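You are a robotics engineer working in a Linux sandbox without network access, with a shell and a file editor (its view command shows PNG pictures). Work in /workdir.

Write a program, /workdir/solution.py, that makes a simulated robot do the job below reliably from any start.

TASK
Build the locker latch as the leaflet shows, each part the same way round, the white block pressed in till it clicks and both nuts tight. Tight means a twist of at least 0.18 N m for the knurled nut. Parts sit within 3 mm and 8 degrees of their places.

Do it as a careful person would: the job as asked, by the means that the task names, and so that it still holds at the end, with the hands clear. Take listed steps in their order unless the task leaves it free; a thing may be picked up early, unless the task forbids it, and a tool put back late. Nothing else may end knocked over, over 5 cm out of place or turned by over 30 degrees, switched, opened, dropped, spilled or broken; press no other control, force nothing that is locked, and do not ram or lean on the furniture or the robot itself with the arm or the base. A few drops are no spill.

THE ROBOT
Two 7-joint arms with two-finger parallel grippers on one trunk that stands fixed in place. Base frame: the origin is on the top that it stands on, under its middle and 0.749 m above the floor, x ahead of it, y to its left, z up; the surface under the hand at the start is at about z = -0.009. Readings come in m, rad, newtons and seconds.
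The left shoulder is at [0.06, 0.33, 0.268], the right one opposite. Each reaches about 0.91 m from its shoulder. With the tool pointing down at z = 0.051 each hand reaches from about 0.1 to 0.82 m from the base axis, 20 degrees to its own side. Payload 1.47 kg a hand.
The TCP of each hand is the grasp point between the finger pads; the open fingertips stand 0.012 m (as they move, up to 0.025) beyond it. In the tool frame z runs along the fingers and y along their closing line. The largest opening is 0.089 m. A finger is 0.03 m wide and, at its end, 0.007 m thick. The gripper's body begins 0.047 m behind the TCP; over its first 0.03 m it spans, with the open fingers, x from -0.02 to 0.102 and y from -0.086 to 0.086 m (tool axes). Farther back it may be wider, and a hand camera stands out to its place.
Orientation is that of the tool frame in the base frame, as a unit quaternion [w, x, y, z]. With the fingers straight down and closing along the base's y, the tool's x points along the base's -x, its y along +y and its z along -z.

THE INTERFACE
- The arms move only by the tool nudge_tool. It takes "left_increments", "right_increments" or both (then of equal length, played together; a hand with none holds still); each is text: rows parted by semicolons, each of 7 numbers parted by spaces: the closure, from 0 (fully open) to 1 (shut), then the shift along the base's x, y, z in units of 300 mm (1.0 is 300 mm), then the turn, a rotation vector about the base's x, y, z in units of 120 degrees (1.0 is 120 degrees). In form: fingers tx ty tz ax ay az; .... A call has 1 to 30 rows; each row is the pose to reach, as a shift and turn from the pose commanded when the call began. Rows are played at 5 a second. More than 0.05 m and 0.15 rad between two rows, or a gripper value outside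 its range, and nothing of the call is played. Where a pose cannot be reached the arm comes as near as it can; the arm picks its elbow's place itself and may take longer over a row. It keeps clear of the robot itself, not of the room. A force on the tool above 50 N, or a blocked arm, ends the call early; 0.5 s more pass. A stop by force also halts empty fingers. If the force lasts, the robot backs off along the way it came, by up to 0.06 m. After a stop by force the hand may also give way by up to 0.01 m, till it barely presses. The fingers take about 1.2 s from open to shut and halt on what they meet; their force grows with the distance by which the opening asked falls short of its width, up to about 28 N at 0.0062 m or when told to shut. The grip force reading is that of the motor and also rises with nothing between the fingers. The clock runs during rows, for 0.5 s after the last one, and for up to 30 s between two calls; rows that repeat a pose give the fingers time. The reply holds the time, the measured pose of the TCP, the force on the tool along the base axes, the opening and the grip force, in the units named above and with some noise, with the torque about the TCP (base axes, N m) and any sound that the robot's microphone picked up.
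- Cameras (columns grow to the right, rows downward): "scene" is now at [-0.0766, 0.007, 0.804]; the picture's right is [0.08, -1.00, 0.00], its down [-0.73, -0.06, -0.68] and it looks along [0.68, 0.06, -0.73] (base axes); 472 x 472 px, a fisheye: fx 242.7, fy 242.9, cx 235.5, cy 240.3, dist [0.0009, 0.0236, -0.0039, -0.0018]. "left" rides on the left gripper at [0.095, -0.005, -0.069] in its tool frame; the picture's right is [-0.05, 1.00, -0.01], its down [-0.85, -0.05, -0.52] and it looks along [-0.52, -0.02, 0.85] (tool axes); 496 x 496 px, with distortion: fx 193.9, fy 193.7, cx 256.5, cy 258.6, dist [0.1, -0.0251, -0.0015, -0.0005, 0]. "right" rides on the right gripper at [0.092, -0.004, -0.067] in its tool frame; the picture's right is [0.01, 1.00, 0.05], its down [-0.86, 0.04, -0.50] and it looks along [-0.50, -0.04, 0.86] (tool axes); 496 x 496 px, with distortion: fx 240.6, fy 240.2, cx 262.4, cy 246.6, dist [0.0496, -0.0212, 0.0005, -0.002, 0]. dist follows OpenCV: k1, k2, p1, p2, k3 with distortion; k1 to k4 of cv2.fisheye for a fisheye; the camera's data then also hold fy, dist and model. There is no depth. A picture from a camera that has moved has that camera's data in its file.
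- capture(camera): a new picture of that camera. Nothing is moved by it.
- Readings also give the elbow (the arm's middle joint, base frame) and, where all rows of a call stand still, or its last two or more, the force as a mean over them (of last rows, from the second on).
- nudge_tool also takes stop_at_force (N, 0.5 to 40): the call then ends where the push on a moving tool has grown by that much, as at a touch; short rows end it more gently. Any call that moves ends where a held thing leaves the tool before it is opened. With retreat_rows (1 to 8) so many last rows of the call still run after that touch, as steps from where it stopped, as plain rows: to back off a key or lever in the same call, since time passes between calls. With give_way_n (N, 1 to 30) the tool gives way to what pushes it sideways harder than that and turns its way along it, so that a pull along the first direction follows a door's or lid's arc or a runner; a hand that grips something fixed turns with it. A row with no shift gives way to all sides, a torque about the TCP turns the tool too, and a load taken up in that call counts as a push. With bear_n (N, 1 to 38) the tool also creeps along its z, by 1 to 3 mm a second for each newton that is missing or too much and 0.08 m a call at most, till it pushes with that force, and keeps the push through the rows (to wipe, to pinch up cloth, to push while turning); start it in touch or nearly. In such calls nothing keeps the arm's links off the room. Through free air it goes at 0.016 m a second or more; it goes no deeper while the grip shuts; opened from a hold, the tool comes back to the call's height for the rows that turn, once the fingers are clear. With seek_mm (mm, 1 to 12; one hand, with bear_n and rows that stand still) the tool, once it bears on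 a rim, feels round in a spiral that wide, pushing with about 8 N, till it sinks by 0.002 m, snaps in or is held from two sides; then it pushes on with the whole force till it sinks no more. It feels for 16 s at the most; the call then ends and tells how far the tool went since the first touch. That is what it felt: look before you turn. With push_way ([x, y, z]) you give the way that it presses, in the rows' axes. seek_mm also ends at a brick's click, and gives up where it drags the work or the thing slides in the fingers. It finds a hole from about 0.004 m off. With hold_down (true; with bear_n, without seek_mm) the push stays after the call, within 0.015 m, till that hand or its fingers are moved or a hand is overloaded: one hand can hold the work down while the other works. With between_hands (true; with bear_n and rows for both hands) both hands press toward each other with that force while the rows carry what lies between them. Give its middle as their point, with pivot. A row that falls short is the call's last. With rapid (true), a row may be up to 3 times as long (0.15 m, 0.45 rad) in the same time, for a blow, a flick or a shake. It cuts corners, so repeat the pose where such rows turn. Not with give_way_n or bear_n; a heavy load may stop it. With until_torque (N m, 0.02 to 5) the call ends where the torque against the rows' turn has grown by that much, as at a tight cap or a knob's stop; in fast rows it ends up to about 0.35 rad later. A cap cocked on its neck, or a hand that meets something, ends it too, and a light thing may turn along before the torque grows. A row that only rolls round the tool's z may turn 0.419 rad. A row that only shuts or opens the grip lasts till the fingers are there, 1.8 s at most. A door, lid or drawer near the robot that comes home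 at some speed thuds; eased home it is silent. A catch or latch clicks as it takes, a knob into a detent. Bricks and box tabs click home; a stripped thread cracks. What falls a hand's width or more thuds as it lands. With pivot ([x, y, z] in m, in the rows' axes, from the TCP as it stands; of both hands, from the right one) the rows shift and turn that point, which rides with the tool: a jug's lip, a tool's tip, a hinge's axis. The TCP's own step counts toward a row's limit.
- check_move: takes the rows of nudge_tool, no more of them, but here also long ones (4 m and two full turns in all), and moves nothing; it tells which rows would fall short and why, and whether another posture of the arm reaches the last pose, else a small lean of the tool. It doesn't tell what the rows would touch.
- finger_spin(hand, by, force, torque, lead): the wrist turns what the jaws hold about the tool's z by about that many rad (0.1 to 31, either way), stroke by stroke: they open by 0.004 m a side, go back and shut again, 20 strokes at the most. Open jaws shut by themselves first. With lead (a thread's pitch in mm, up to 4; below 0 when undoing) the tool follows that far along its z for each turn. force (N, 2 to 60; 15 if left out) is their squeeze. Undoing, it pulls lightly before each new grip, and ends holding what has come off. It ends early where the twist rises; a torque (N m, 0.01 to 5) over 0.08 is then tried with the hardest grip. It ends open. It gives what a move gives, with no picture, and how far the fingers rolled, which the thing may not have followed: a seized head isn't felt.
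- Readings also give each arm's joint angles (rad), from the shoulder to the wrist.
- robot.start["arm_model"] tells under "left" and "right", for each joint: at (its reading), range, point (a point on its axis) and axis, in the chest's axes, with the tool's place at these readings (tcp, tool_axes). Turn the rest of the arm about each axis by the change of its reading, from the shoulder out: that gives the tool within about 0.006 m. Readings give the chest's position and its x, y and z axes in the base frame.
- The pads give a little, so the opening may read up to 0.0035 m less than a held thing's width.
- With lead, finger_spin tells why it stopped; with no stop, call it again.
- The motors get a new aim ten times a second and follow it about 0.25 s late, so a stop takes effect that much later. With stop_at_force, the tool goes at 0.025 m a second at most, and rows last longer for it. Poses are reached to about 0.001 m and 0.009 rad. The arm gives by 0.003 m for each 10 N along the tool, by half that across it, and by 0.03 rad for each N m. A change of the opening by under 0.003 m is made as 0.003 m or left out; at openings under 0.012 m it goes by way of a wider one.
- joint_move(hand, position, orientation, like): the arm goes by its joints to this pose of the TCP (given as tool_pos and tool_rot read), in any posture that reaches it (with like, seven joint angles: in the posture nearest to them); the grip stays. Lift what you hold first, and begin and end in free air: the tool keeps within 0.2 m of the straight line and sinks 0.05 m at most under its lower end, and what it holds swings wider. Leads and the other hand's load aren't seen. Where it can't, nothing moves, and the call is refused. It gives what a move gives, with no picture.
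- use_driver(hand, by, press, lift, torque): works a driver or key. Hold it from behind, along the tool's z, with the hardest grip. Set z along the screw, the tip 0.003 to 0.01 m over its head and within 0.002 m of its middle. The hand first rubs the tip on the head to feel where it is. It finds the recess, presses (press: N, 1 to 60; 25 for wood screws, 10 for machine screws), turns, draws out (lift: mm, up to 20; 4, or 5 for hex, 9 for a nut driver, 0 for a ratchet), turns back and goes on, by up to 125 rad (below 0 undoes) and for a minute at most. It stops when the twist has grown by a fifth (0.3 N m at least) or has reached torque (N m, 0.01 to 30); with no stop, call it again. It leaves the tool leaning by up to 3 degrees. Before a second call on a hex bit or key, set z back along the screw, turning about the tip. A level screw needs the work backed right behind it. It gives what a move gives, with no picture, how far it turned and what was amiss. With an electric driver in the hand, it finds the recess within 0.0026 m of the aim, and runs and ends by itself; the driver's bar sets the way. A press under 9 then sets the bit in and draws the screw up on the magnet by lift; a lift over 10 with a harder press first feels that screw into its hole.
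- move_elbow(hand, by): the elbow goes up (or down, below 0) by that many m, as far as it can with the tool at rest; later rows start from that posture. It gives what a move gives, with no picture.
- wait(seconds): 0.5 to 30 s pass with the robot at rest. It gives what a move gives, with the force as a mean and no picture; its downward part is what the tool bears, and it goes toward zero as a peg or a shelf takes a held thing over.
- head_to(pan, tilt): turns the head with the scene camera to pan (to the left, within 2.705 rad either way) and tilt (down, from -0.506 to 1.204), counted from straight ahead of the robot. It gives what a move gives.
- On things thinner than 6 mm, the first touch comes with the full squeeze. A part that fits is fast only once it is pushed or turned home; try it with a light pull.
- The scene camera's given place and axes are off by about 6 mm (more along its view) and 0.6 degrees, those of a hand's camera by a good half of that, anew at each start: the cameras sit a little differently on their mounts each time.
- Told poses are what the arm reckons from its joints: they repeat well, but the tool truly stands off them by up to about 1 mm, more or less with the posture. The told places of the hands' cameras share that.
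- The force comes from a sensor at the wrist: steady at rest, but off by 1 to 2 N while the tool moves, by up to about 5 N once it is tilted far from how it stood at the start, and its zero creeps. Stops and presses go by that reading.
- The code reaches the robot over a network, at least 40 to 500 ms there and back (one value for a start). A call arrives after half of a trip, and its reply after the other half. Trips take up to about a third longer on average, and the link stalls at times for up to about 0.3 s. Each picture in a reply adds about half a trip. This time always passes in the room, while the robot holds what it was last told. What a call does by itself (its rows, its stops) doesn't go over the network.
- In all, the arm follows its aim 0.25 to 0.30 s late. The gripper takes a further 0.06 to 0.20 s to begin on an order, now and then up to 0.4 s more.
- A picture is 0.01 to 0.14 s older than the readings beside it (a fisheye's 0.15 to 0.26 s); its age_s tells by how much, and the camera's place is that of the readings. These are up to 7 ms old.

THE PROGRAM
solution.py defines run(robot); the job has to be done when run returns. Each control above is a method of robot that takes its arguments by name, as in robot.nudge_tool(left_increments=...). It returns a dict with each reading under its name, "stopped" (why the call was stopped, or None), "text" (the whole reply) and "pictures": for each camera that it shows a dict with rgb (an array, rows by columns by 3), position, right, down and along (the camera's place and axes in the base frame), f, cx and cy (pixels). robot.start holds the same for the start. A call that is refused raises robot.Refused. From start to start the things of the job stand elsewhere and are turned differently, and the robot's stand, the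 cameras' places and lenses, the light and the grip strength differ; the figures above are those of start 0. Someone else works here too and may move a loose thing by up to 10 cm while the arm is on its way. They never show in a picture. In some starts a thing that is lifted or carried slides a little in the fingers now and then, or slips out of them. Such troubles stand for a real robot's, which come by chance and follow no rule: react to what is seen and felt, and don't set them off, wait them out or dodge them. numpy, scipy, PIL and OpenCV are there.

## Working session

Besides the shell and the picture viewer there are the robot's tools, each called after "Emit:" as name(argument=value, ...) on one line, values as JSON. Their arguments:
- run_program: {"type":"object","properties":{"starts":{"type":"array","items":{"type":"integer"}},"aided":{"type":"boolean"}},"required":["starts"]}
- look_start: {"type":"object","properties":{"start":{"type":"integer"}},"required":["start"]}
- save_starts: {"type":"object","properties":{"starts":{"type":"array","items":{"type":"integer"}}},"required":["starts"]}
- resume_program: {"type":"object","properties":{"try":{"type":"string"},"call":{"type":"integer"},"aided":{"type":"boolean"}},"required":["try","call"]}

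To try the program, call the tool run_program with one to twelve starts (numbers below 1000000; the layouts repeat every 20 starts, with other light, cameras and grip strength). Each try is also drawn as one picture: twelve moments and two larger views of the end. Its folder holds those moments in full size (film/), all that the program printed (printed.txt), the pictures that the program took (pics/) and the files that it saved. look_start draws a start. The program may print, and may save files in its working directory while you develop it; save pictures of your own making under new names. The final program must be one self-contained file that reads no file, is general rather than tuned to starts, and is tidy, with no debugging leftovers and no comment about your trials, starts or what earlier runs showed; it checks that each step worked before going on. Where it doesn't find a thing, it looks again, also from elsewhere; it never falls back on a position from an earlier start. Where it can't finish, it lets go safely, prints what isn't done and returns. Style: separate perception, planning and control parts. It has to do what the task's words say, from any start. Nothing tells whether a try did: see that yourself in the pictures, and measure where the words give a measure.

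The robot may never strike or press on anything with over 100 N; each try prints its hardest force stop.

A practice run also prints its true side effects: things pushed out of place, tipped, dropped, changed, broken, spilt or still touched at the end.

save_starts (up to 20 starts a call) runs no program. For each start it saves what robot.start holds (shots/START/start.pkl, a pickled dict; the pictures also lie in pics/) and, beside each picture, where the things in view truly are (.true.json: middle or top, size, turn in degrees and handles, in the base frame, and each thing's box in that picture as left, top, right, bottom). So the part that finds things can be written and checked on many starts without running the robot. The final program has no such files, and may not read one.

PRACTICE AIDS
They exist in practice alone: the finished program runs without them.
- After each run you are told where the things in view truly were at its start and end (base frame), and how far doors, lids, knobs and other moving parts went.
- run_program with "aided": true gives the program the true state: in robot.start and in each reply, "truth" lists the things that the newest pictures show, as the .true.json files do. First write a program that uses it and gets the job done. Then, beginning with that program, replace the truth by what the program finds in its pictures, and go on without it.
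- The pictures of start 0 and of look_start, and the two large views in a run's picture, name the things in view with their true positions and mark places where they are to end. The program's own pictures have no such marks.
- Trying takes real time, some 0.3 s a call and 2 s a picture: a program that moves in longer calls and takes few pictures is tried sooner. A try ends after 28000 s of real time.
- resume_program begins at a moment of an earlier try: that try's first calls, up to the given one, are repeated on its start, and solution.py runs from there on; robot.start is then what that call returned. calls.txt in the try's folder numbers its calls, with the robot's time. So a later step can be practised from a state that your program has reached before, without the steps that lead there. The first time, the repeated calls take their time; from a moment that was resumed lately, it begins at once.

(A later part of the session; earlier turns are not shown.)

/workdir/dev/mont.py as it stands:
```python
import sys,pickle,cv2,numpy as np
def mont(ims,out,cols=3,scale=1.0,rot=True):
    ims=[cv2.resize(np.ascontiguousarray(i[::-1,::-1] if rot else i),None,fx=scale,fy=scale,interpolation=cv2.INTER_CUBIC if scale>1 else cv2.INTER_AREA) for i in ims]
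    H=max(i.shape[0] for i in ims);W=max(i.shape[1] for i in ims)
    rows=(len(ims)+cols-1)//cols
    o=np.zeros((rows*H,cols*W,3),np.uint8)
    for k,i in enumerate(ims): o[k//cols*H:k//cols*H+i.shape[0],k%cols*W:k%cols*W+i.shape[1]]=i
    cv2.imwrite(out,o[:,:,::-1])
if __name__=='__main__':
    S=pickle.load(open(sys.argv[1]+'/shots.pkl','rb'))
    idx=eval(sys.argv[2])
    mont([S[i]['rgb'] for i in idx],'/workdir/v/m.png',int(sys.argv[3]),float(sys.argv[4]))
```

```bash
cd /workdir; cat src/j_look*; cat src/c_kit* | sed -n 1,274p
```

```text
# =============================================================================
# Control: looking about
# =============================================================================

# Headings against the arm's own direction, distances, and tilts in the order of preference.
CALIBRATION_VIEWS = ((-140, 0.19, (8, 0, -10)), (-85, 0.17, (30, 15, 0)), (-30, 0.22, (-15, 0, 15)),
                     (25, 0.16, (15, 0)), (85, 0.19, (30, 15, 0)), (140, 0.24, (0, 10, -10)))
CLOSE_VIEWS = ((32, 22), (32, -22), (3, 0), (-20, 0), (-8, 25), (-8, -25))
FAR = 0.27
NEAR = 0.15


class Lookout:
    """Carries the cameras about to keep the scene up to date."""

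    def __init__(self, rig):
        self.rig, self.scene = rig, rig.scene

    def view_of(self, place, distance, angles, arms, seen=(), wish=None, tilts=(8, 25, -10, 42)):
        """A list with one view of a place, by the arm that has it easiest; empty if that fails."""
        options = []
        for arm in arms:
            near = (heading_of(arm.tool), 0.15) if wish is None else (wish, 1.5)
            cost, tool = viewpoint(arm.space, self.scene.furniture(), place, distance, angles, seen, *near, tilts)
            options.append((cost + 0.7 * (arm is not self.rig.arm), arm, tool))
        _, arm, tool = cheapest(options)[0]
        if tool is None:
            return []
        try:
            self.rig.use(arm.hand).travel(tool)
        except Setback as setback:
            note("no view", setback)  # DEV
            return []
        return [arm.look()]

    def nearest_arm(self, place):
        return min(self.rig.arms, key=lambda arm: norm(place - arm.linkage.shoulder))

    def arms_for(self, place):
        within = [arm for arm in self.rig.arms if norm((place - arm.linkage.shoulder)[:2]) < 0.72]
        return within or [self.nearest_arm(place)]

    def far_views(self, arm, places):
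        """Views from high up of those of the places that are nearest to this arm."""
        views, places = [], [place for place in places if self.nearest_arm(place) is arm]
        tag("survey")  # DEV
        while places:
            place = places.pop(int(np.argmin([norm(place - arm.tool.pos) for place in places])))
            views += self.view_of(place, FAR, [(8, 0)], [arm])
        return views

    def close_views(self, place, distance, count=3, seen=()):
        """The views seen so far with so many more, all from different sides."""
        views, arms = list(seen), self.arms_for(place)
        tag("close")  # DEV
        for _ in range(count):
            views += (self.view_of(place, distance, CLOSE_VIEWS, arms, views)
                      or self.view_of(place, 1.4 * distance, CLOSE_VIEWS, arms, views))
        return views

    def stations(self, offset=(0, 0, 0)):
        """Places all over the board and the table in front of it."""
        return self.scene.board.pose(grid(0.36, 0.15, 0.17).reshape(-1, 3) * [1, 0.85, 1] + [0, -0.03, 0] + offset)

    def find_bench(self):
        """Finds the case, and the leaflet behind it, with the head's camera."""
        for arm in sorted(self.rig.arms, key=lambda arm: norm(arm.tool.pos - arm.rest.pos)):
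            arm.park()
        for pan, tilt in ((0.0, 1.1), (0.3, 0.9), (-0.3, 0.9), (0.0, 0.8)):
            self.rig.call("head_to", pan=pan, tilt=tilt)
            self.rig.call("wait", seconds=0.5)
            tag("head")  # DEV
            overview = self.rig.look("scene")
            self.scene.locate(spot_case(overview))
            if self.scene.find_leaflet([overview], (0.2, 0.06), 6 * MM, 0.03):
                return
        raise Setback("the latch's case isn't to be seen")

    def calibration_views(self, arm):
        middle, views = self.scene.case.pose.pos, []
        for swing, distance, tilts in CALIBRATION_VIEWS:
            wish = bearing(middle - arm.linkage.shoulder) + arm.side * swing * DEG
            tag("calib")  # DEV
            views += self.view_of(middle, distance, [(28 - tilts[0], 0)], [arm], wish=wish, tilts=tilts)
        return views

    def survey(self):
        """Calibrates the cameras on the case, and finds all that is on the bench."""
        self.find_bench()
        for arm in self.rig.in_turn():
            arm.choose_rest()
            arm.park()
        tag("head")  # DEV
        scene, overview, views, hand_views = self.scene, self.rig.look("scene"), [], []
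        for arm in self.rig.in_turn():
            own = self.calibration_views(arm) + self.far_views(arm, self.stations())
            tag("hand")  # DEV
            views += own
            hand_views.append((arm.look().blended(own), arm.tool))
        facing = [view for view in views if norm(view.pose.pos - scene.case.pose.pos) < 0.34
                  and view.sees(view.project(scene.case.corners)).mean() > 0.5]
        scale, case_pose, agreeing = calibrate(facing, hand_views, scene.case.pose)
        if any(sum(view.camera == hand for view in agreeing) < 2 for hand in HANDS):
            raise Setback("the cameras can't be calibrated")
        for view in views:
            view.recalibrated()
        scene.measure([overview] + views, scale, case_pose)
        scene.find_leaflet(views, (0.02, 0.02), 4 * MM, 6 * MM)
        scene.find_basket([scene.read(view) for view in [overview] + views])
        scene.find_parts(views)

    def search(self, place, misses, least):
        """Looks for lost parts: first round a place, then by turns all over the bench and in the case."""
        if misses == 0 and place is not None:
            views = self.close_views(place, 0.24)
        elif misses == 0 or misses % 2:
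            stations = self.stations(0.05 * flat(1.2 * misses))
            views = [view for arm in self.rig.in_turn() for view in self.far_views(arm, stations)]
        else:
            halves = self.scene.case.pose([(-0.045, 0, 0.02), (0.045, 0, 0.02)])
            views = [view for half in halves for view in self.close_views(half, 0.24 - 0.01 * misses)]
        self.scene.find_parts(views, least)

    def inspect(self, part, least=LIKELY + 0.1):
        """Measures from close by how a part lies. If it doesn't show with the least score, it is lost."""
        kind, believed, views = part.kind, part.pose, []
        for _ in range(2):
            part.pose = believed
            views = self.close_views(part.body.middle, NEAR + 0.5 * kind.shape.radius, 3, views)
            if not views:
                return
            part.lose()
            score, pose, lead = self.scene.recognise_at(views, kind, part.last_seen, len(views))
            note("inspect", kind.name, part.last_seen * 1000, score, lead); mark(self.scene, "inspect", kind, pose, len(views), score, lead)  # DEV
            if score < LIKELY - 0.1 or (score > SURE and lead > 0.08):
                break
        if score > least:
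            part.pose = pose
        else:
            self.scene.refuted.append((kind, part.last_seen))

    def case_views(self, body, count, seen=()):
        """Like close_views, of a body in the case, with each view anchored on the case."""
        views = self.close_views(body.middle, NEAR + 0.5 * body.shape.radius, count, seen)
        self.scene.anchor(views[len(seen):], body)
        return views

    def seated_height(self, part, seat):
        """Looks how far over this seat a part sits; None if it doesn't sit right there."""
        kind, believed, part.pose = part.kind, part.pose, None
        body, views, height = Body(kind.shape, self.scene.seat_pose(kind, seat)), [], None
        for count in (2, 3):
            if height is None:
                views = self.case_views(body, count, views)
                height = self.scene.seated_height(views, kind, seat) if views else None
        part.pose = believed if height is None else self.scene.seat_pose(kind, seat).raised(height)
        if kind.lies_inside:
            self.review(views)
        return height

    def review(self, views, thorough=False):
        """Makes sure that the parts that are built in are still there; those that aren't are lost.

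        A thorough review also goes to see the parts that the views don't show.
        """
        for part in self.scene.parts:
            if part.done and part.kind.fastening != "snap":
                presence = self.scene.presence(views, part, 0 if thorough else 1)
                if presence < 0.3 and self.scene.presence(self.case_views(part.body, 3), part, 1) < 0.15:
                    note("GONE", part.kind.name)  # DEV
                    part.lose()


# =============================================================================
# The kit, in millimetres at its nominal size; its true size is measured later
# =============================================================================

USUAL_SCALE = 0.96
FLOOR = 4
SKIN = 0.05
ROUND = 24
PIVOTS = ((-2, 0), (-36, -28))
STUDS = ((-76, 46), (76, -46))


def frame(material, x, y, half_x, half_y, wall, z):
    """Four walls round a rectangle."""
    wide, deep = half_x + wall, half_y + wall
    return [solid for s in (1, -1) for solid in (
        box(material, (x - wide, x + wide), (y + s * half_y, y + s * deep), z),
        box(material, (x + s * half_x, x + s * wide), (y - deep, y + deep), z))]


def pin(material, place, radius, top):
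    return lathe(material, [(radius, FLOOR), (radius, top - 1.5), (radius - 0.9, top)], (*place, 0))


def block(material, half_x, half_y, top):
    """A box with a lead-in round its foot."""
    return tiers(material, (half_x - 1.2, half_y - 1.2, 0), (half_x, half_y, 2), (half_x, half_y, top))


def bore(material, radius, top):
    return rod(material, radius, (-SKIN, top + SKIN))


CASE = Shape([
    *frame("black", -40, 24, 14.65, 8.65, 2.4, (FLOOR, 9)),
    *frame("black", 16, 40, 23.65, 12.65, 2.4, (FLOOR, 7.6)),
    *frame("black", 66, 40, 11.65, 7.15, 2.4, (FLOOR, 9)),
    *frame("black", 60, 2, 18.65, 10.65, 2.4, (FLOOR, 9)),
    *frame("black", 22, -38, 6.65, 16.65, 2.4, (FLOOR, 9)),
    *frame("steel", 0, 0, 87.3, 57.3, 2.6, (FLOOR, 10)),
    *[pin("steel", place, 2.95, 26.5) for place in PIVOTS],
    *[pin("steel", place, 2.8, 41.3) for place in STUDS],
    pin("steel", (24, 0), 2.75, 17.6), pin("black", (-59, -28), 3.5, 17.6)], 2 * MM)
JIG = frame("wood", 0, 0, 91.2, 61.2, 7.4, (0, 8.3))
CASE_IN_JIG = Shape(CASE.solids + JIG, 2 * MM)
USUAL_CASE = CASE_IN_JIG.scaled(USUAL_SCALE)
BOARD = Shape([box("plain", 390, (-115, 185), (-12, 0))], 6 * MM)
FITTINGS = Shape([*JIG, box("steel", 88, 58, (0, FLOOR - 0.8)),
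                  *[box("wood", (x - 4, x + 4), (30, 130), (0, 8)) for x in (185, 285)],
                  *[rod("wood", 2.5, (0, 8), (x, -63, 0)) for x in (204, 256)]], 2 * MM)
SHEET = Shape([tiers("plain", (210, (0, 3), 5), (210, (149, 152), 263))], 6 * MM)
EASEL = Shape([tiers("plain", (210, (-3, 193), 0), (210, (149, 160), 266))], 6 * MM)
BASKET = Shape([box("any", 87, 146, (65, 65 + SKIN)), tiers("plain", (77, 136, 0), (87, 146, 65))], 6 * MM)
FULL_BASKET = Shape([tiers("plain", (77, 136, 0), (88, 147, 66), (50, 100, 115))], 6 * MM)
TABLE = Shape([box("plain", 1500, 1500, (-50, 0))], 1.0)
WALL = Shape([box("plain", 1500, (190, 900), (0, 1500))], 1.0)


@dataclass(eq=False)
class Pinch:
    """Two opposite faces that the pads may close on.

    In its frame they lie at plus and minus half the width along y, and `half`
    gives their extent along x and z. The pads have to cover a `least` share of them.
    """
    frame: Pose
    width: float
    half: np.ndarray
    cost: float
    least: float

    def scaled(self, scale):
        frame = Pose(self.frame.rot, self.frame.pos * scale)
        return Pinch(frame, self.width * scale, self.half * scale, self.cost, self.least)


def pinch(axis, x, y, z, cost=0.0, yaw=0.0, least=0.15):
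    """A pinch on the two faces of a box that lie across this axis."""
    ranges = spans(x, y, z) * MM
    order = np.roll([0, 1, 2], 1 - "xyz".index(axis))
    half = np.ptp(ranges, axis=1)[order] / 2
    frame = Pose(turn_z(yaw * DEG)) @ Pose(np.eye(3)[:, order], ranges.mean(axis=1))
    return Pinch(frame, 2 * half[1], half[::2], cost, least)


@dataclass(eq=False)
class Kind:
    """A kind of part. When it is built in, its axes are those of the case.

    seats: where its origin goes, in the case's frame.
    entry: how far above its seat it first meets its pocket or pin.
    turns: how many turns about z leave it the same.
    rests: which of its directions may point up when it lies loose.
    fastening: "snap", "press" or "thread" if it stands `proud` of its seat till it is pressed or turned home.
    """
    name: str
    shape: Shape
    seats: np.ndarray
    entry: float
    turns: int
    rests: np.ndarray
    pinches: list
    fastening: str
    proud: float

    def scaled(self, scale):
        return replace(self, shape=self.shape.scaled(scale), seats=self.seats * scale, entry=self.entry * scale,
                       pinches=[p.scaled(scale) for p in self.pinches], proud=self.proud * scale)

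    @property
    def is_cover(self):
        return "glass" in self.shape.materials

    @property
    def on_pin(self):
        return self.entry > 8 * MM

    @property
    def lies_inside(self):
        return not self.is_cover and self.fastening != "thread"

    @property
    def drop(self):
        """How far above its seat the fingers let go of it at the latest."""
        return self.proud / 2 if self.fastening == "press" else 0.0

    @cached_property
    def symmetries(self):
        """The rotations that leave it the same; a plain tube may also be turned over."""
        tube = self.turns == ROUND and len(self.shape.solids) == 2
        pivot = Pose(pos=self.shape.middle * UP)
        return [pivot @ Pose(turn_z(2 * np.pi * k / self.turns) @ turn([over * np.pi, 0, 0])) @ pivot.inv()
                for over in range(1 + tube) for k in range(self.turns)]

    def twins(self, pose):
        """The poses that look the same as this one."""
        return [pose @ symmetry for symmetry in self.symmetries]

    def nearest_twin(self, pose, like):
        return max(self.twins(pose), key=lambda twin: (twin.rot * like.rot).sum())

    def turn_between(self, pose, other):
        return norm(self.nearest_twin(pose, other).step_to(other)[3:])

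    def unrolled(self, pose):
        """The same pose, but a round part is rolled so that its y axis is level."""
        up = pose.rot[2]
        tipped = self.turns == ROUND and abs(up[2]) < 0.999
        return pose @ Pose(turn_z(bearing(up))) if tipped else pose

    def resting(self, up, yaw, place):
        """Its pose with this direction up, its middle over the place and its foot on it."""
        rot = turn_z(yaw) @ turn_onto(up, UP)
        offset = rot @ self.shape.middle
        offset[2] = (self.shape.corners @ rot[2]).min()
        return Pose(rot, place - offset)


def kind(name, solids, seats, entry, turns, rests, pinches, fastening=None, proud=0):
    return Kind(name, Shape(solids), np.array(seats) * MM, entry * MM, turns,
                unit([UP, *rests]), pinches, fastening, proud * MM)


X, Y, Z = np.eye(3)
KIT = [
    kind("door sensor",
         [block("black", 14, 8, 16), box("red", (-8.8, -2.1), (-10.9, -7), (8.3, 13.5)),
          prism("white", [(-8.1, 1), (-2.8, 1), (-5.4, -7.7)], (10, 16 + SKIN))],
         [(-40, 24, FLOOR)], 5, 1, [-Z, -Y, X, -X, (0, 1, 0.3)],
         [pinch("x", 14, 8, (2, 16)), pinch("z", 13, 7, (0, 16)),
          pinch("y", (0, 14), 8, (2, 16), 1.0)]),
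    kind("relay circuit",
         [box("blue", (-11.9, 8), 7.9, (2.7, 18.8)), box("green", 23, 12, (0, 2.7)),
          box("white", (14, 21), 7, (2.7, 9.3))],
         [(16, 40, FLOOR)], 5, 1, [-Z, (0, 1, -0.25), (0, -1, -0.25)],
         [pinch("y", (-11, 7), 7.9, (4, 18.5)), pinch("x", (-11.9, 8), 7, (4, 18.5), 0.2),
          pinch("x", 23, 12, (0, 2.7), 1.5)]),
    kind("terminal block",
         [block("white", 11, 6.5, 19),
          *[box("slot", (x - 1.64, x + 1.64), 2.6, (15, 19 + SKIN)) for x in (-6.9, -2.3, 2.3, 6.9)]],
         [(66, 40, FLOOR)], 5, 2, [Y, X, -Z],
         [pinch("y", 11, 6.5, (2, 19)), pinch("x", 11, 6.5, (2, 19), 0.2), pinch("z", 10, 5.5, (0, 19), 0.5)],
         "snap", 1.8),
    kind("door ejector",
         [block("orange", 6, 16, 15.9),
          lathe("chrome", [(3.4, -16), (3.4, -24.1), (1.8, -26.1)], (0, 0, 10.4), 1)],
         [(22, -38, FLOOR)], 5, 1, [X, -X, -Z, -Y],
         [pinch("x", 6, 16, (2, 15.9)), pinch("z", 5, 15, (0, 15.9)),
          pinch("y", 1, (-26.1, 16), (9.4, 11.4), 1.0, least=0.4)]),
    kind("solenoid",
         [tiers("yellow", (15, 9.6, 7.3), (15, 9.6, 18.2), (13.5, 8.1, 19.7)),
          block("steel", 18, 9.9, 7.3), box("steel", (15.1, 18), 9.9, (2, 20)),
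          box("steel", (-18, -15.1), 9.9, (2, 20)), rod("chrome", 3.15, (-27, -18), (0, 0, 11.1), 0)],
         [(60, 2, FLOOR)], 5, 1, [Y, -Y, -Z, -X],
         [pinch("y", 18, 9.9, (2, 19)), pinch("z", 18, 9, (0, 20))]),
    kind("brass bush",
         [rod("brass", 9, (0, 3)), lathe("brass", [(6, 3), (6, 17.4), (5, 19)]), bore("hole", 3.26, 19)],
         [(*place, FLOOR) for place in PIVOTS], 22.6, ROUND, [(1, 0, -0.21), -Z],
         [pinch("y", 1, 6, (4, 17.4)), pinch("y", 1, 9, (0, 3), 2.0)]),
    kind("latch pawl",
         [rod("blue", 11.5, (0, 12)), bore("plain", 6.36, 12),
          box("blue", (6, 31.9), (4.1, 8.9), (0, 12)), box("blue", (6, 31.9), (-8.9, -4.1), (0, 12)),
          prism("blue", [(-9.3, -5), (-13.8, -20.3), (-7, -21.2), (-1.8, -10)], (0, 12))],
         [(*PIVOTS[0], FLOOR + 3)], 16, 1, [-Z, (-0.08, -1, 0)],
         [pinch("y", (9, 31.9), 8.9, (0, 12)), pinch("z", (-11, 25), 8.9, (0, 12)),
          pinch("x", (-11.5, 32.7), (-8, -3), (0, 12), 2.0, yaw=-6.2)], "press", 16),
    kind("latch claw",
         [rod("red", 13.5, (0, 12)), bore("plain", 6.36, 12),
          prism("red", [(-32.7, 5.05), (-27.9, 11.9), (-3, 11.9), (-9, 5.05)], (0, 12)),
          prism("red", [(-28.75, -5.05), (-23.9, -11.9), (-3, -11.9), (-9, -5.05)], (0, 12)),
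          prism("red", [(10, 7.75), (21.9, 2.9), (21.9, -2.9), (10, -7.75)], (0, 12))],
         [(*PIVOTS[1], FLOOR + 3)], 16, 1, [-Z, (0.06, -1, 0), (0.07, 1, 0)],
         [pinch("y", (-23.9, -8), 11.9, (0, 12)), pinch("y", 1, 13.5, (0, 12), 1.5),
          pinch("z", (-24, 13), 11.9, (0, 12)), pinch("x", (-32.7, 21.9), (0, 5), (0, 12), 2.0)], "press", 16),
    kind("spacer",
         [rod("black", 7, (0, 23)), bore("hole", 4.2, 23)],
         [(*place, FLOOR) for place in STUDS], 37.6, ROUND, [X],
         [pinch("y", 1, 7, (0, 23))]),
    kind("latch cover",
         [box("glass", 90, 60, (0, 4.2)), box("black", 22, 7, (4.2, 22)),
          *[rod(material, radius, (3, 4.2 + k * SKIN), (*place, 0)) for place in STUDS
            for material, radius, k in (("slot", 8, 1), ("plain", 4.9, 2))]],
         [(0, 0, FLOOR + 23)], 14.6, 2, [],
         [pinch("y", 22, 7, (5, 22)), pinch("x", 22, 7, (5, 22), 1.0)]),
    kind("knurled nut",
         [rod("knurl", 12.9, (4, 15)), rod("knurl", 7.5, (0, 4)), bore("hole", 3.2, 15)],
         [(*place, FLOOR + 27.2) for place in STUDS], 10.4, ROUND, [(0.74, 0, 1), X, -Z],
         [pinch("y", 1, 12.9, (4, 15))], "thread", 6.8),
]

WIDEST = 0.089


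def finger_reach(opening):
    """How far the fingertips stand beyond the TCP; the fingers swing on links."""
    return -0.0303 + np.sqrt(0.055 ** 2 - (opening / 2 - 0.0092) ** 2)


@lru_cache(maxsize=None)
def gripper_shape(opening_mm):
    half, tip = opening_mm / 2, finger_reach(opening_mm * MM) / MM
    knuckle = 64 + 0.27 * opening_mm
    camera = tiers("plain", ((84, 110), 20, -62), ((50, 116), 22, -95), ((30, 70), 22, -150))
    wrist = box("plain", 48, 48, (-320, -175))
    solids = [camera, wrist, box("plain", (-55, -20), 22, (-125, -77)),
              tiers("plain", (21, 46, -46), (27, 54, -60), (38, 54, -110), (40, 45, -175))]
    for s in (1, -1):
        thin, thick = (s * half, s * (half + 7)), (s * half, s * (half + 13))
        solids += [
            tiers("plain", (13.3, thin, tip), (15, thin, tip - 1.7), (15, thick, tip - 14)),
            box("plain", 15, thick, (tip - 48, tip - 14)),
            tiers("plain", (17, (s * half, s * (half + 17)), tip - 38),
                  (17, (s * half * 0.6, s * (half + 34)), tip - 52),
                  (17, (s * 12, s * knuckle), -62), (12, (s * 12, s * knuckle), -85))]
    return Shape(solids, 2.5 * MM)


def gripper(tool, opening):
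    return Body(gripper_shape(int(np.ceil(min(opening, WIDEST) / MM))), tool)


OPEN_FINGERS = Shape([box("black", x, np.multiply(y, side), z) for side in (1, -1) for x, y, z in (
    ((-14.45, 13.5), (44.35, 46.6), (-24, 10.55)), ((-10, 15), (46.4, 52.05), (-10, 10.7)),
    ((-10, 15), (46.4, 53.3), (-24, -4.4)))], MM)
BALL = unit([corner for corner in itertools.product((-1, 0, 1), repeat=3) if any(corner)])
MAST = Shape([rod("plain", 51, (-15, 55)),
              tiers("plain", ((-45, 42), 34, 55), ((-90, 61), 27, 80), ((-90, 61), 27, 108)),
              tiers("plain", ((-45, 6), 20, 108), ((-90, -30), 20, 700))], 8 * MM)
ARM_FOOT = Shape([rod("plain", 66, (-15, 330))], 8 * MM)
SHOULDER = Shape([lathe("plain", [(80, 90), (120, 150), (120, 420)])], 8 * MM)
ROBOT_STAND = [Body(MAST, Pose(), 8 * MM),
               *[Body(ARM_FOOT, Pose(pos=(0.06, side * 0.33, 0)), 10 * MM) for side in (1, -1)]]
```

```bash
cd /workdir; ls runs | tail -30; cat dev/t_nut4.py; cat dev/env.py; cat dev/hist.py
```

```text
024_start402
024_start408
024_start409
024_start410
024_start411
024_start414
024_start416
024_start417
024_start419
025_start417
026_start417
027_start418
027_start420
027_start421
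027_start423
027_start425
027_start427
027_start428
027_start435
027_start437
028_start435
029_start442
029_start445
029_start446
029_start450
029_start453
029_start455
029_start458
029_start459
029_start465
"""t_nut4.py out RUNs: rescoring of all nut sightings"""
exec(open('/workdir/dev/env.py').read())
cv2.setNumThreads(1)
LOG=[]
def note(*a): LOG.append(a)
out=[]
for d in sorted(sum((glob.glob('/workdir/runs/%03d_*'%int(a)) for a in sys.argv[2:]),[])):
    r=Run(d)
    for m in r.M:
        if m['name']!='knurled nut' or m['what']=='load' or not m['pose']: continue
        sc,k,p=r.scene(m); V=r.views(m['shots']); c=p(k.shape.middle); T=[t for t in truths([r.S[i] for i in m['shots']][::-1]) if t['name']==k.name and norm(c-t['centre'])<.015]
        tilt=T[0]['tilt'] if T else None; lead=0
        if m['what']=='inspect': s,q,lead=sc.recognise_at(V,k,c,len(V))
        elif m['what']=='hover': s,q=sc.refit(V,k,p,NUDGED,3*MM)
        else:
            seat=int(np.argmin([norm(sc.seat_pose(k,i).pos-p.pos) for i in (0,1)])); sc.anchor(V,Body(k.shape,sc.seat_pose(k,seat))); LOG.clear(); h=sc.seated_height(V,k,seat); s=LOG[-1][2]; lead=(s-LOG[-1][3]) if h is not None else -9; q=p
        out.append((d[14:],m['call'],m['what'],tilt,s,lead,angle_between(q.rot[:,2],UP)/DEG,norm(q(k.shape.middle)-T[0]['centre'])*1000 if T else 0))
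    del r
pickle.dump(out,open('/workdir/v/%s.pkl'%sys.argv[1],'wb'))
for w in ('inspect','hover','check'):
    for name,f in (('upright',lambda t:t is not None and t<10),('tipped',lambda t:t is not None and t>=10),('false',lambda t:t is None)):
        o=[x for x in out if x[2]==w and f(x[3])]
        if o: print(w,name,len(o),'score',np.quantile([x[4] for x in o],[0,.1,.5,.9,1]),'lead',np.quantile([x[5] for x in o],[0,.1,.5,1]),*(() if name=='false' else ('tilterr',np.sort([abs(x[6]-x[3]) for x in o])[-3:],'err',np.sort([x[7] for x in o])[-2:])))
import sys,pickle,glob,time,os,json
sys.path.insert(0,'/workdir/dev')
from mont import mont
def note(*a): print(*a)
def keep(*a,**k): pass
def mark(*a,**k): pass
_ST={}
for _f in sorted(glob.glob(os.environ.get('SRC','/workdir/src')+'/*.py')): exec(compile(open(_f).read(),_f,'exec'))
np.set_printoptions(precision=2,suppress=True,linewidth=190)
def qpose(st,h):
    q=st[h+'_tool_rot']; return Pose(Rotation.from_quat(list(q[1:])+[q[0]]).as_matrix(),st[h+'_tool_pos'])
def draw(v,bodies,k=2,gain=1.4,box=None):
    """picture with model edges; box=(cx,cy,half) crop"""
    if box is None: n=int(v.rgb.shape[0]*k); A=np.array([[k,0,(k-1)/2],[0,k,(k-1)/2]],float)
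    else: n=k; k=n/(2*box[2]); A=np.array([[k,0,n/2-k*box[0]],[0,k,n/2-k*box[1]]])
    im=np.clip(cv2.warpAffine(np.float32(v.rgb),A,(n,n),flags=cv2.INTER_CUBIC)*gain,0,255).astype(np.uint8)
    for b in bodies:
        i,_=b.shape.visible_edges(b.pose.local(v.pose.pos)); w=b.pose(b.shape.points[i]); w=w[v.pose.local(w)[:,2]>0.005]
        for p in (v.project(w)*k+A[:,2]).clip(-100,5000): cv2.circle(im,(int(p[0]*16),int(p[1]*16)),10,(255,0,255),-1,cv2.LINE_AA,4)
    return im
def around(v,b,n=240,gain=1.4,more=(),pad=1.2):
    al=v.project(b.corners).clip(0,496); lo,hi=al.min(0),al.max(0); c=(lo+hi)/2
    return draw(v,[b,*more],n,gain,(c[0],c[1],(hi-lo).max()/2*pad+4))
def label(im,t,y=12):
    cv2.putText(im,t,(2,y),cv2.FONT_HERSHEY_SIMPLEX,0.42,(255,255,0),1,cv2.LINE_AA); return im
def load(run):
    d=glob.glob(f'/workdir/runs/{run}_*' if isinstance(run,str) else f'/workdir/runs/{run:03d}_*')[0]; f=open(d+'/shots.pkl','rb'); out=[]
    while True:
        try: out.append(pickle.load(f))
        except Exception: return out
def trace(*a): pass
def tag(t): pass
class FakeRobot:
    """kinematic stand-in for dry runs"""
    class Refused(Exception): pass
    def __init__(s,n):
        s.start=pickle.load(open(f'/workdir/shots/{n}/start.pkl','rb')); s.start['truth']=[]
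        for c in ('scene','left','right'):
            for t in json.load(open(f'/workdir/shots/{n}/pics/000_{c}.true.json'))['things']:
                if not any(u['name']==t['name'] and u['centre']==t['centre'] for u in s.start['truth']): s.start['truth'].append(t)
        s.st=dict(s.start); s.st['stopped']=None; s.st['text']=''; s.L={h:Linkage(s.start['arm_model'][h],Pose(pos=s.start['chest position'])) for h in HANDS}; s.jm=0
    def put(s,h,q):
        t=s.L[h].place(q)[0]; x,y,z,w=Rotation.from_matrix(t.rot).as_quat(); s.st.update({h+'_joint angles':list(q),h+'_tool_pos':list(t.pos),h+'_tool_rot':[w,x,y,z]})
    def nudge_tool(s,**k):
        h='left' if 'left_increments' in k else 'right'; R=np.array([r.split() for r in k[h+'_increments'].split(';')],float); t=qpose(s.st,h); assert len(R)<=30
        P=[t.stepped(r[1:]*np.repeat([.3,120*DEG],3)) for r in R]; q=np.array(s.st[h+'_joint angles'])
        for a,b in zip([t]+P,P):
            d=a.step_to(b); assert norm(d[:3])<=.05 and norm(d[3:])<=.15,d; q2=s.L[h].solve(q,b); q=q2 if q2 is not None else (print('IKFAIL',q,b.pos),q)[1]
        s.put(h,q); s.st[h+'_opening']=(1-R[-1,0])*.089; s.st['t']+=len(R)*.2+.8; return s.st
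    def joint_move(s,hand,position,orientation,like): s.put(hand,np.array(like)); s.st['t']+=5; s.jm+=1; return s.st
    def check_move(s,**k): return s.st
    capture=head_to=wait=check_move
def shots(d):
    f=open(d+'/shots.pkl','rb'); out=[]
    while True:
        try: out.append(pickle.load(f))
        except Exception: return out
DATA={int(d.split('start')[1]):d for d in ['/workdir/runs/011_start0','/workdir/runs/011_start1']+glob.glob('/workdir/runs/012_*')}
def truths(S):
    T=[]
    for p in S:
        for t in p['st'].get('truth') or []:
            if not any(u['name']==t['name'] and norm(np.subtract(u['centre'],t['centre']))<0.005 for u in T): T.append(t)
    return T
class Replay:
    class Refused(Exception): pass
    def __init__(s,S): s.S=S; s.start=dict(S[0]['st']); s.rig=Rig(s,Scene())
    def capture(s,camera): return dict(s.p['st'],pictures={camera:s.p})
    def view(s,i):
        s.p=s.S[i]; v=s.rig.look(s.p['cam']); v.tag=s.p['tag']; v.cam=s.p['cam']; v.i=i; return v
def calibrated(n):
    S=shots(DATA[n]); R=Replay(S); k,rot,pos,M=pickle.load(open('/workdir/dev/cal.pkl','rb'))[n]
    for c in M: R.rig.mounts[c][:]=M[c]
    return [R.view(i) for i in range(len(S)) if S[i]['tag']!='leaflet'],k,Pose(rot,pos),truths(S)
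def true_parts(n,k):
    br,bp,res=pickle.load(open('/workdir/dev/true.pkl','rb'))[n]; kit={q.name:q.scaled(k) for q in KIT}
    return Pose(br,bp),[(kit[a],Pose(r,p),t) for a,r,p,t in res]
def stream(f):
    f=open(f,'rb'); out=[]
    while True:
        try: out.append(pickle.load(f))
        except Exception: return out
class Run:
    """a finished try: views and the scene as they were at each mark"""
    def __init__(s,d):
        s.d=d if '/' in d else glob.glob('/workdir/runs/%03d_start%s'%(int(d.split(':')[0]),d.split(':')[1]))[0]; s.S=shots(s.d); s.M=stream(s.d+'/marks.pkl'); s.R=Replay(s.S); s.kinds=None
    def at(s,call): return min(s.M,key=lambda m:abs(m['call']-call))
    def scene(s,m):
        z=m['scene']; sc=Scene(); k=z['scale']; P=lambda p:p and Pose(*p)
        sc.set_board(k,P(z['board'])); sc.case=Body(CASE.scaled(k),P(z['case'])); sc.leaflet=Body(EASEL,P(z['leaflet']),.006); sc.colours=z['colours']
        if z['basket']: sc.basket=Body(FULL_BASKET.scaled(z['basket'][1]),P(z['basket'][0]),.004)
        s.kinds=sc.kinds=s.kinds or [q.scaled(k) for q in KIT]; sc.parts=[Part(q) for q in sc.kinds for _ in q.seats]
        for p,(a,b) in zip(sc.parts,z['parts']): p.pose,p.seat=P(a),b
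        for c in z['mounts']: s.R.rig.mounts[c][:]=z['mounts'][c]
        s.R.rig.scene=sc; return sc,[q for q in sc.kinds if q.name==m['name']][0],P(m['pose'])
    def views(s,ii): return [s.R.view(i) for i in ii]
"""hist.py run:start name-regex [from to]: true moves of things"""
exec(open('/workdir/dev/env.py').read())
import re
S=shots(glob.glob('/workdir/runs/%03d_start%s'%(int(sys.argv[1].split(':')[0]),sys.argv[1].split(':')[1]))[0]); a,b=(int(x) for x in (sys.argv[3:5] or (0,99999))); seen=[]
for i,p in enumerate(S):
    for t in p['st'].get('truth') or []:
        if re.search(sys.argv[2],t['name']):
            same=[u for u in seen if u['name']==t['name']][-4:]; rnd=re.search('bush|nut|spacer',t['name'])
            if not any(np.abs(np.subtract(u['centre'],t['centre'])).max()<.0015 and abs(u.get('tilt',0)-t.get('tilt',0))<2 and (rnd or abs(wrap((u['yaw']-t['yaw'])*DEG))<2.5*DEG) for u in ([u for u in seen if u['name']==t['name']] if rnd else same[-1:])):
                seen.append(t)
                if a<=p['call']<=b: print(f"c{p['call']} s{i}",p['tag'],t['name'].split()[-1],*np.round(np.array(t['centre'])*1000).astype(int),'y',int(t['yaw']),'t',t.get('tilt'))
```

```bash
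cd /workdir; for d in runs/029_* ; do [ -d $d ] || continue; s=${d##*start}; echo "== $s"; for k in pawl claw; do python3 dev/hist.py 29:$s $k 2>/dev/null | grep -E "lower|sought|check|pressed|SETBACK" | cut -c1-140; done; done
```

```text
== 442
== 445
== 446
== 450
== 453
== 455
== 458
== 459
== 465
```

```bash
cd /workdir; cat dev/lg.sh; cat > dev/lev.sh <<'E'
for d in runs/$1_start*; do echo "== $d"; awk '/transfer latch (pawl|claw)/{on=1} /transfer (spacer|brass|door|relay|term|sole|knur|latch cover)/{on=0} on' $d/log.txt | grep -E "lower|sought|check latch|pressed|SETBACK|touch" | grep -v "nudge" | cut -c1-130; done
E
bash dev/lev.sh 029 | head -130
```

```text
# lg.sh run start from-call to-call [exclude regex]
awk -v a=$3 -v b=$4 '{ if ($2 ~ /^c[0-9]+$/) c=substr($2,2)+0; if (c>=a && c<=b) print }' /workdir/runs/$(printf %03d $1)_start$2/log.txt | grep -v -E "case in view|'stop_at_force'.*: force\"|${5:-zzzz}" | sed -E 's/^\[[0-9]+ (c[0-9]+ s[0-9]+) r[0-9]+\]/\1/; s/ +/ /g; s/\[ /[/g' | cut -c1-${W:-170}
== runs/029_start442
[679 c497 s109 r1145]    lower [ 0.21 -0.09 12.   -1.08  1.14  0.85] [-0.4  0.5  1.9]
[700 c501 s109 r1215]    sought [ -0.91   0.22   8.81   6.95  -7.46 -38.92] [ 2.8 -3.9  3.2]
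[711 c513 s111 r1234] check latch pawl 1.368 0.4661 0.8158 [ -0.42   0.36   7.93  29.33 -12.62 -17.1 ]
[720 c517 s111 r1244]    touch [-0.1  -0.76  9.67  1.79  0.9   4.66] [-0.7  0.6  0.1]
[762 c556 s111 r1425]    pressed [ -0.8   -0.76   0.67 -16.96 -19.71   2.88] [-4.6  6.  39.4] [ -6.09   6.66 -20.78]
[774 c568 s113 r1448] check latch pawl 1.469 0.4952 0.7408 [  0.07  -0.49   0.03   1.03 -23.65  -2.87]
[805 c593 s119 r1487]    lower [ 0.12 -0.49 11.08 -2.67  4.95  0.23] [-0.1  0.4  1.2]
[819 c594 s119 r1537]    sought [  0.31   1.75   9.18 -52.83  -4.48  24.44] [ 1.2  0.7 -0.1]
[827 c603 s121 r1547] check latch claw 1.373 1.287 0.8472 [ -0.07   0.66   9.19 -24.73  43.28  25.26]
[837 c607 s121 r1556]    touch [ 0.47 -0.74 10.37 -1.67  1.1  -3.96] [ 0.  -0.2  0.4]
[863 c633 s121 r1679]    pressed [  1.17  -0.94   0.87 -11.03  -9.49  -2.86] [-3.8  2.6 39.5] [ -4.9    4.41 -18.72]
[874 c645 s123 r1698] check latch claw 1.31 1.207 0.7633 [ 0.54  0.65 -0.42  4.31 -7.3  39.65]
== runs/029_start445
[1178 c602 s127 r1659] SETBACK latch pawl it slipped out of the fingers
[1197 c617 s131 r1677] check latch pawl -0.563 0 0.2566 [  -0.24    0.37   12.57  -11.15 -109.45   28.78]
[1218 c629 s134 r1697] check latch pawl -0.5453 0 0.2771 [-0.2   0.78 11.01 75.64  4.94 54.63]
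[1330 c688 s147 r1827] SETBACK latch pawl it slipped out of the fingers
[1404 c733 s158 r1899]    lower [-0.29  0.4  11.95  0.84  1.29 -1.69] [-0.1 -0.3  1.2]
[1426 c737 s158 r1964]    sought [  1.56  -2.     9.85  49.03 -24.58 -30.4 ] [-3.8  4.2  0. ]
[1442 c749 s160 r1989] check latch pawl 1.414 0.4945 0.7662 [  0.49  -1.19   9.35  51.46 -23.29 -19.1 ]
[1460 c756 s160 r2005]    touch [ 0.55  0.97 11.48  5.26 -2.09 -3.08] [ 0.4 -0.1  0.7]
[1532 c804 s160 r2266]    pressed [  1.35   2.27   2.98  38.7  -29.07   2.18] [-3.3 -4.9 31. ] [ -4.63  -4.87 -15.5 ]
[1575 c835 s160 r2482]    pressed [  3.55   1.77   0.88  38.69 -29.05   4.02] [-2.3 -4.3 40. ] [ -5.88  -9.46 -25.64]
[1592 c847 s162 r2512] check latch pawl 1.439 0.4181 0.7334 [  0.71   0.32   0.06  14.12 -10.02  -5.91]
[1645 c875 s168 r2587]    lower [-0.05 -0.08  7.56 -3.66  2.35 -0.  ] [-0.5  0.2  0.5]
[1656 c884 s170 r2603] check latch claw 1.332 1.156 0.9069 [  0.44   0.04   6.18  88.09 -18.36  -0.42]
[1668 c888 s170 r2617]    touch [0.8  0.11 7.08 3.99 2.02 2.43] [-0.1  0.1  1.1]
[1696 c906 s170 r2761]    pressed [ 1.5  -0.69  3.28 -4.78 -6.42 -0.37] [-4.6  3.1 39.5] [ -4.92   4.97 -16.8 ]
[1726 c925 s170 r2896]    pressed [ 3.2  -2.09  1.98 -7.16 -9.62 -1.97] [-3.9  5.4 40.5] [ -6.01   4.79 -16.06]
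[1754 c944 s170 r3025]    pressed [ 4.6  -2.69  0.68 -5.19 -3.62 -4.77] [-4.8  2.6 41.5] [ -5.09   4.45 -15.82]
[1770 c956 s172 r3056] check latch claw 1.111 0.9695 0.7443 [  0.67  -0.95   0.44 -40.26 -59.16   7.43]
== runs/029_start446
[766 c461 s103 r1122]    lower [ 0.27 -0.11 11.95  2.55  3.49 -0.16] [-0.2  0.1  1.4]
[787 c465 s103 r1193]    sought [-1.3  -0.77  8.27 18.26 -7.15  2.63] [ 1.  -1.2  2.9]
[799 c475 s105 r1208] check latch pawl 1.512 0.4106 0.8968 [ -0.75   0.01   7.86  14.9   -1.97 -32.27]
[810 c479 s105 r1218]    touch [ 0.56 -0.3   8.52  1.08  2.61  6.58] [-0.1 -0.1  1. ]
[843 c503 s105 r1346]    pressed [ 1.96 -1.1   0.02 -5.54 -2.31  2.12] [-3.5  3.1 39.5] [ -5.45   4.62 -18.  ]
[858 c515 s107 r1373] check latch pawl 1.534 0.516 0.8393 [ -0.27  -0.65   0.51   1.17  -4.33 -42.66]
[897 c540 s113 r1422]    lower [ 0.27 -0.37 13.47 -3.29 -0.98 -6.74] [0.  0.3 0.5]
[908 c541 s113 r1460]    sought [  1.09   1.79  11.06 -24.13   3.23  -1.11] [0.  0.1 0.6]
[919 c550 s115 r1472] check latch claw 1.553 1.456 0.9277 [  0.58   0.59  11.31 -22.83   6.15  -1.66]
[930 c554 s115 r1481]    touch [ 0.03 -0.65 11.92 -1.59  1.21 -1.09] [-0.4  0.   1. ]
[973 c584 s115 r1661]    pressed [  0.23  -1.75  -0.18 -10.93 -14.31  -1.09] [-4.5  2.  40.5] [ -7.5    4.21 -20.48]
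[988 c596 s117 r1679] check latch claw 1.52 1.386 0.8871 [ 0.1   0.35  0.26 -1.49 -6.53 45.33]
== runs/029_start450
[642 c467 s105 r1029]    lower [-0.36  0.59 11.31  1.35 -0.31 -0.46] [ 0.8 -0.7  1.5]
[662 c471 s105 r1096]    sought [ -0.58  -1.4    8.01  30.6  -16.26 -22.76] [3.  3.3 2.8]
[673 c483 s107 r1118] check latch pawl 1.468 0.5167 0.8228 [ -0.81  -0.64   7.95  29.49 -13.17 -27.97]
[683 c487 s107 r1127]    touch [-0.44  0.84  9.05 -1.94 -0.47  2.24] [-0.2  0.2  0.9]
[714 c517 s107 r1252]    pressed [  2.36   0.54  -0.05  15.92 -14.64  -4.06] [-1.4 -6.  39.3] [ -6.33  -5.84 -23.44]
[727 c529 s109 r1272] check latch pawl 1.498 0.4809 0.7883 [  0.35   0.18   0.07  -5.39   0.25 -23.17]
[811 c587 s120 r1377]    lower [ 0.38 -0.8  13.35 -3.75  0.18  1.7 ] [-0.5 -0.4  1.5]
[831 c591 s120 r1451]    sought [ -2.07  -0.22  10.32 -10.03   3.68  38.43] [2.1 1.7 2. ]
[841 c601 s122 r1464] check latch claw 1.44 1.245 0.8026 [ -0.68   0.61  10.97 -32.14  -5.21  44.61]
[851 c605 s122 r1474]    touch [-0.21  0.43 11.15  0.06  2.83  1.23] [ 0.2 -0.1  1. ]
[905 c656 s122 r1662]    pressed [  1.79   0.63   0.85  40.7  -13.65  -0.15] [-1.2 -4.7 27.2] [ -2.95  -6.27 -16.9 ]
[920 c670 s124 r1690] check latch claw 1.442 1.288 0.8142 [  0.05   0.51   0.87  21.97 -15.56  13.33]
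== runs/029_start453
[736 c476 s105 r1157]    lower [ 0.34 -0.47 13.2  -1.62  2.7   1.58] [-0.3  0.1  0.8]
[751 c477 s105 r1205]    sought [  0.99   1.47   9.77   9.86 -48.04   5.49] [-0.5 -0.5  0.8]
[760 c486 s107 r1219] check latch pawl 1.564 0.4859 0.8879 [  0.36   0.33  10.56  33.75 -73.91  21.72]
[769 c490 s107 r1227]    touch [ 0.76  0.06 12.33  4.46 -0.27  1.44] [ 0.  -0.2  1.3]
[800 c514 s107 r1336]    pressed [  2.56  -1.04   4.23   1.04 -12.61  -0.4 ] [-4.3  3.7 39.6] [ -7.05   4.78 -19.52]
[830 c539 s107 r1444]    pressed [ 2.16 -0.94  0.73 -1.32 -7.09 -3.02] [-4.8  3.8 41.3] [ -6.47   4.85 -17.48]
[843 c551 s109 r1460] check latch pawl 1.537 0.4595 0.8729 [ 0.27  0.21  0.39 -0.44 -7.44  3.6 ]
[876 c576 s115 r1501]    lower [ 0.33 -0.11 14.16  1.09  1.4  -4.02] [-0.3  0.1  1.6]
[887 c577 s115 r1533]    sought [-0.74 -1.2  11.47 -5.2  -3.52  0.38] [0.1 0.8 0.8]
[897 c586 s117 r1543] check latch claw 1.591 1.395 0.9323 [ -0.06  -0.87  12.05 -19.26  -6.6   -3.53]
[907 c590 s117 r1551]    touch [ 0.57 -0.65 13.03  3.2  -2.4  -4.01] [-0.4  0.2  0.7]
[937 c615 s117 r1663]    pressed [ 1.07 -1.15  0.23 -7.6  -6.81 -4.01] [-7.8  4.3 40.4] [ -4.52   4.16 -16.1 ]
[950 c627 s119 r1678] check latch claw 1.528 1.35 0.8931 [0.55 0.06 0.79 1.24 1.44 2.68]
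== runs/029_start455
[681 c487 s110 r1162]    lower [ 0.65  0.39 15.55  6.58 -3.2  -1.14] [-0.1 -0.4  1.4]
[701 c491 s110 r1231]    sought [ 0.76 -2.07 11.18 44.6   2.66 17.2 ] [2.4 1.4 1.5]
[711 c502 s112 r1248] check latch pawl 1.471 0.4653 0.845 [ -0.12  -0.64   9.57  61.97   5.76 -17.16]
[720 c506 s112 r1259]    touch [-0.38  0.59 11.54  1.86  3.54  1.48] [-0.4 -0.4  0.6]
[750 c535 s112 r1376]    pressed [ 0.22  2.29  0.24  7.92 -6.42  1.48] [-3.9 -2.9 39.7] [ -5.37  -6.13 -19.64]
[762 c547 s114 r1400] check latch pawl 1.457 0.4111 0.7933 [  0.7    0.15   0.2   -0.49  -6.83 -16.99]
[797 c573 s120 r1447]    lower [-0.23  0.32 14.22 -7.09 -1.99 -1.53] [ 0.2 -0.2  1.5]
[817 c577 s120 r1510]    sought [ -0.5    0.45  11.29  -1.43  -1.91 -18.48] [0.3 0.  1.4]
[825 c586 s122 r1519] check latch claw 1.558 1.447 0.9094 [ -0.15   0.33  11.77 -23.1    5.66 -34.65]
[834 c590 s122 r1527]    touch [ 0.16 -0.72 12.44 -2.7  -0.84 -2.99] [-0.5 -0.6  0.4]
[867 c621 s122 r1648]    pressed [  0.66   0.18   0.54  16.69 -15.53  -2.99] [-2.6 -4.  41.2] [ -5.11  -8.94 -22.26]
[879 c633 s124 r1663] check latch claw 1.421 1.308 0.8401 [ -0.     0.43  -0.01   8.94  -8.54 -34.03]
== runs/029_start458
[1154 c665 s147 r1661]    lower [ 0.28 -0.27 11.8  -0.59 -1.82  1.63] [ 0.1 -0.2  1. ]
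[1175 c669 s147 r1725]    sought [ -0.45   1.43  10.04  -7.87  -2.88 -66.29] [ 0.5 -2.9  1.1]
[1186 c679 s149 r1738] check latch pawl 1.398 0.3116 0.9146 [ -0.52   1.39   9.84   1.05  -0.04 -56.39]
[1195 c683 s149 r1746]    touch [ 0.29 -0.16 10.52 -2.65 -3.6   0.11] [-0.4 -0.1  0.6]
[1231 c713 s149 r1859]    pressed [  1.59  -2.66   0.72  -4.34 -13.46   0.11] [-2.2  3.5 39.1] [ -6.53   4.85 -17.78]
[1246 c725 s151 r1880] check latch pawl 1.435 0.3658 0.8653 [ -0.18   0.1    0.02   2.24 -20.22 -56.59]
[1291 c753 s157 r1933]    lower [ 0.43  0.72 12.38 -4.19 -0.56  0.58] [-0.3 -0.5  1.6]
[1312 c757 s157 r1999]    sought [ -1.3    0.51  10.79   4.15  -4.01 -27.79] [0.9 2.2 2.1]
[1325 c768 s159 r2017] check latch claw 1.399 1.186 0.8727 [ -0.57  -0.29  10.7  -30.6  -17.48 -31.95]
[1336 c772 s159 r2027]    touch [ 0.4   0.26 11.62 -5.04  3.26  2.57] [0.2 0.1 0.5]
[1384 c808 s159 r2239]    pressed [ -0.4    0.36   0.12  15.72 -12.54   8.7 ] [-2.7 -4.1 40.1] [ -4.32 -10.19 -28.22]
[1400 c820 s161 r2265] check latch claw 1.299 1.11 0.8326 [ -0.27   0.01   0.22  -7.43   0.86 -32.12]
== runs/029_start459
[1042 c594 s132 r1498] SETBACK latch pawl it slipped out of the fingers
[1114 c642 s143 r1565]    lower [-0.11  0.11  7.53 -2.81 -2.54 -1.54] [-0.1  0.  -0.2]
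[1124 c651 s145 r1575] check latch pawl 1.466 0.3609 0.8976 [ -0.27   0.13   2.27 -86.35 -10.83  -4.  ]
[1135 c655 s145 r1584]    touch [ 0.75 -0.58  3.04  0.    0.    0.61] [ 0.  -0.3  0.5]
[1162 c675 s145 r1687]    pressed [ 1.85 -1.58  1.04 -4.64 -4.3   5.07] [-3.1  3.3 39.3] [ -5.14   3.5  -18.02]
[1176 c687 s147 r1707] check latch pawl 1.445 0.3436 0.8503 [ 0.15  0.07  0.09 -2.49 -0.83  1.28]
[1218 c713 s153 r1764]    lower [ 0.74 -0.   11.9  -2.28  1.75  3.69] [-0.6 -0.1  1.2]
[1240 c717 s153 r1843]    sought [ -2.16  -0.62  10.38 -24.92 -24.32  14.96] [ 7.7 -4.4  1.9]
[1254 c729 s155 r1871] check latch claw 0.7618 0.7592 0.4174 [ -0.65  -0.25  10.59   5.69 -43.8  -35.73]
[1264 c733 s155 r1881]    touch [ 1.61 -0.36 11.54  5.58  0.92  1.14] [-0.3  0.2  0.6]
[1296 c753 s155 r1998]    pressed [  5.21  -0.96   9.54  11.84 -10.95   1.14] [-2.6  4.4 40.9] [ -6.66   3.87 -17.52]
[1322 c771 s155 r2093]    pressed [ 7.51 -0.86  9.54 16.96 -7.24  1.14] [-3.3  3.3 40.5] [ -5.28   4.03 -15.96]
[1350 c789 s155 r2205]    pressed [ 9.71 -1.36  9.04 16.97 -7.24 -1.65] [-5.2  2.8 40.8] [ -7.03   3.46 -15.74]
[1365 c801 s157 r2229] check latch claw 0.6343 0.6115 0.4017 [ -0.71  -1.77   7.55 -98.01  38.73  10.12]
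[1375 c805 s157 r2241]    touch [ 0.11  0.44 10.94 -1.17 -1.63  1.14] [0.3 0.1 0.7]
[1401 c824 s157 r2382]    pressed [ 7.01  2.24  9.14  4.17 -7.91  3.93] [-1.4  5.2 40.8] [ -5.79   4.5  -17.38]
[1428 c842 s157 r2521]    pressed [ 9.51  1.94  9.14  3.71 -5.12  1.14] [-4.7  3.4 40.6] [ -6.33   3.85 -16.  ]
[1457 c861 s157 r2684]    pressed [ 7.41  0.34  5.64  6.75  2.55 -3.28] [-7.1  3.7 40.3] [ -4.14   4.28 -14.22]
[1473 c873 s159 r2727] check latch claw 0.7135 0.6861 0.417 [  -0.45   -0.58    8.65   64.78 -114.11  -20.  ]
[1483 c877 s159 r2742]    touch [ 0.51 -0.16 11.74 -1.17 -1.63  1.14] [-0.1  0.3  0.1]
[1520 c904 s159 r2939]    pressed [ 2.91 -0.46  6.04 -0.24 -7.21 -6.07] [-5.4  4.9 39.6] [ -7.19   4.5  -14.76]
[1564 c935 s159 r3213]    pressed [ 4.01 -4.36  4.84 17.49 24.4  -4.44] [-4.   3.9 40.2] [ -6.45   4.84 -14.32]
[1593 c953 s159 r3418]    pressed [ 3.91 -5.16  3.34 23.76 29.72 -6.07] [-6.4  3.8 40.1] [ -5.74   4.23 -13.92]
[1608 c966 s161 r3457] check latch claw 1.515 1.308 0.8954 [  -0.3    -0.08    6.24   79.88 -140.52  102.39]
[1619 c970 s161 r3469]    touch [ 0.11 -0.16  8.44  2.79  0.46  3.93] [-0.1  0.3  0.7]
[1649 c992 s161 r3644]    pressed [  3.91   0.04   1.24 -11.4   -9.05  -3.28] [-4.5  3.5 40.6] [ -7.74   5.19 -15.9 ]
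[1664 c1004 s163 r3670] check latch claw 1.454 1.293 0.8857 [ -0.21  -0.33   1.11  18.45 -11.86  69.12]
== runs/029_start465
[979 c580 s125 r1485]    lower [ 0.32 -0.71 13.62 -0.31  3.31  2.24] [0.  0.  0.5]
[991 c581 s125 r1521]    sought [  1.29   1.08  10.87  23.72   1.98 -39.01] [-0.3 -0.3  0.8]
[1000 c590 s127 r1531] check latch pawl 1.344 0.2808 0.8815 [  0.24   0.9   10.82  15.06   6.2  -24.95]
```

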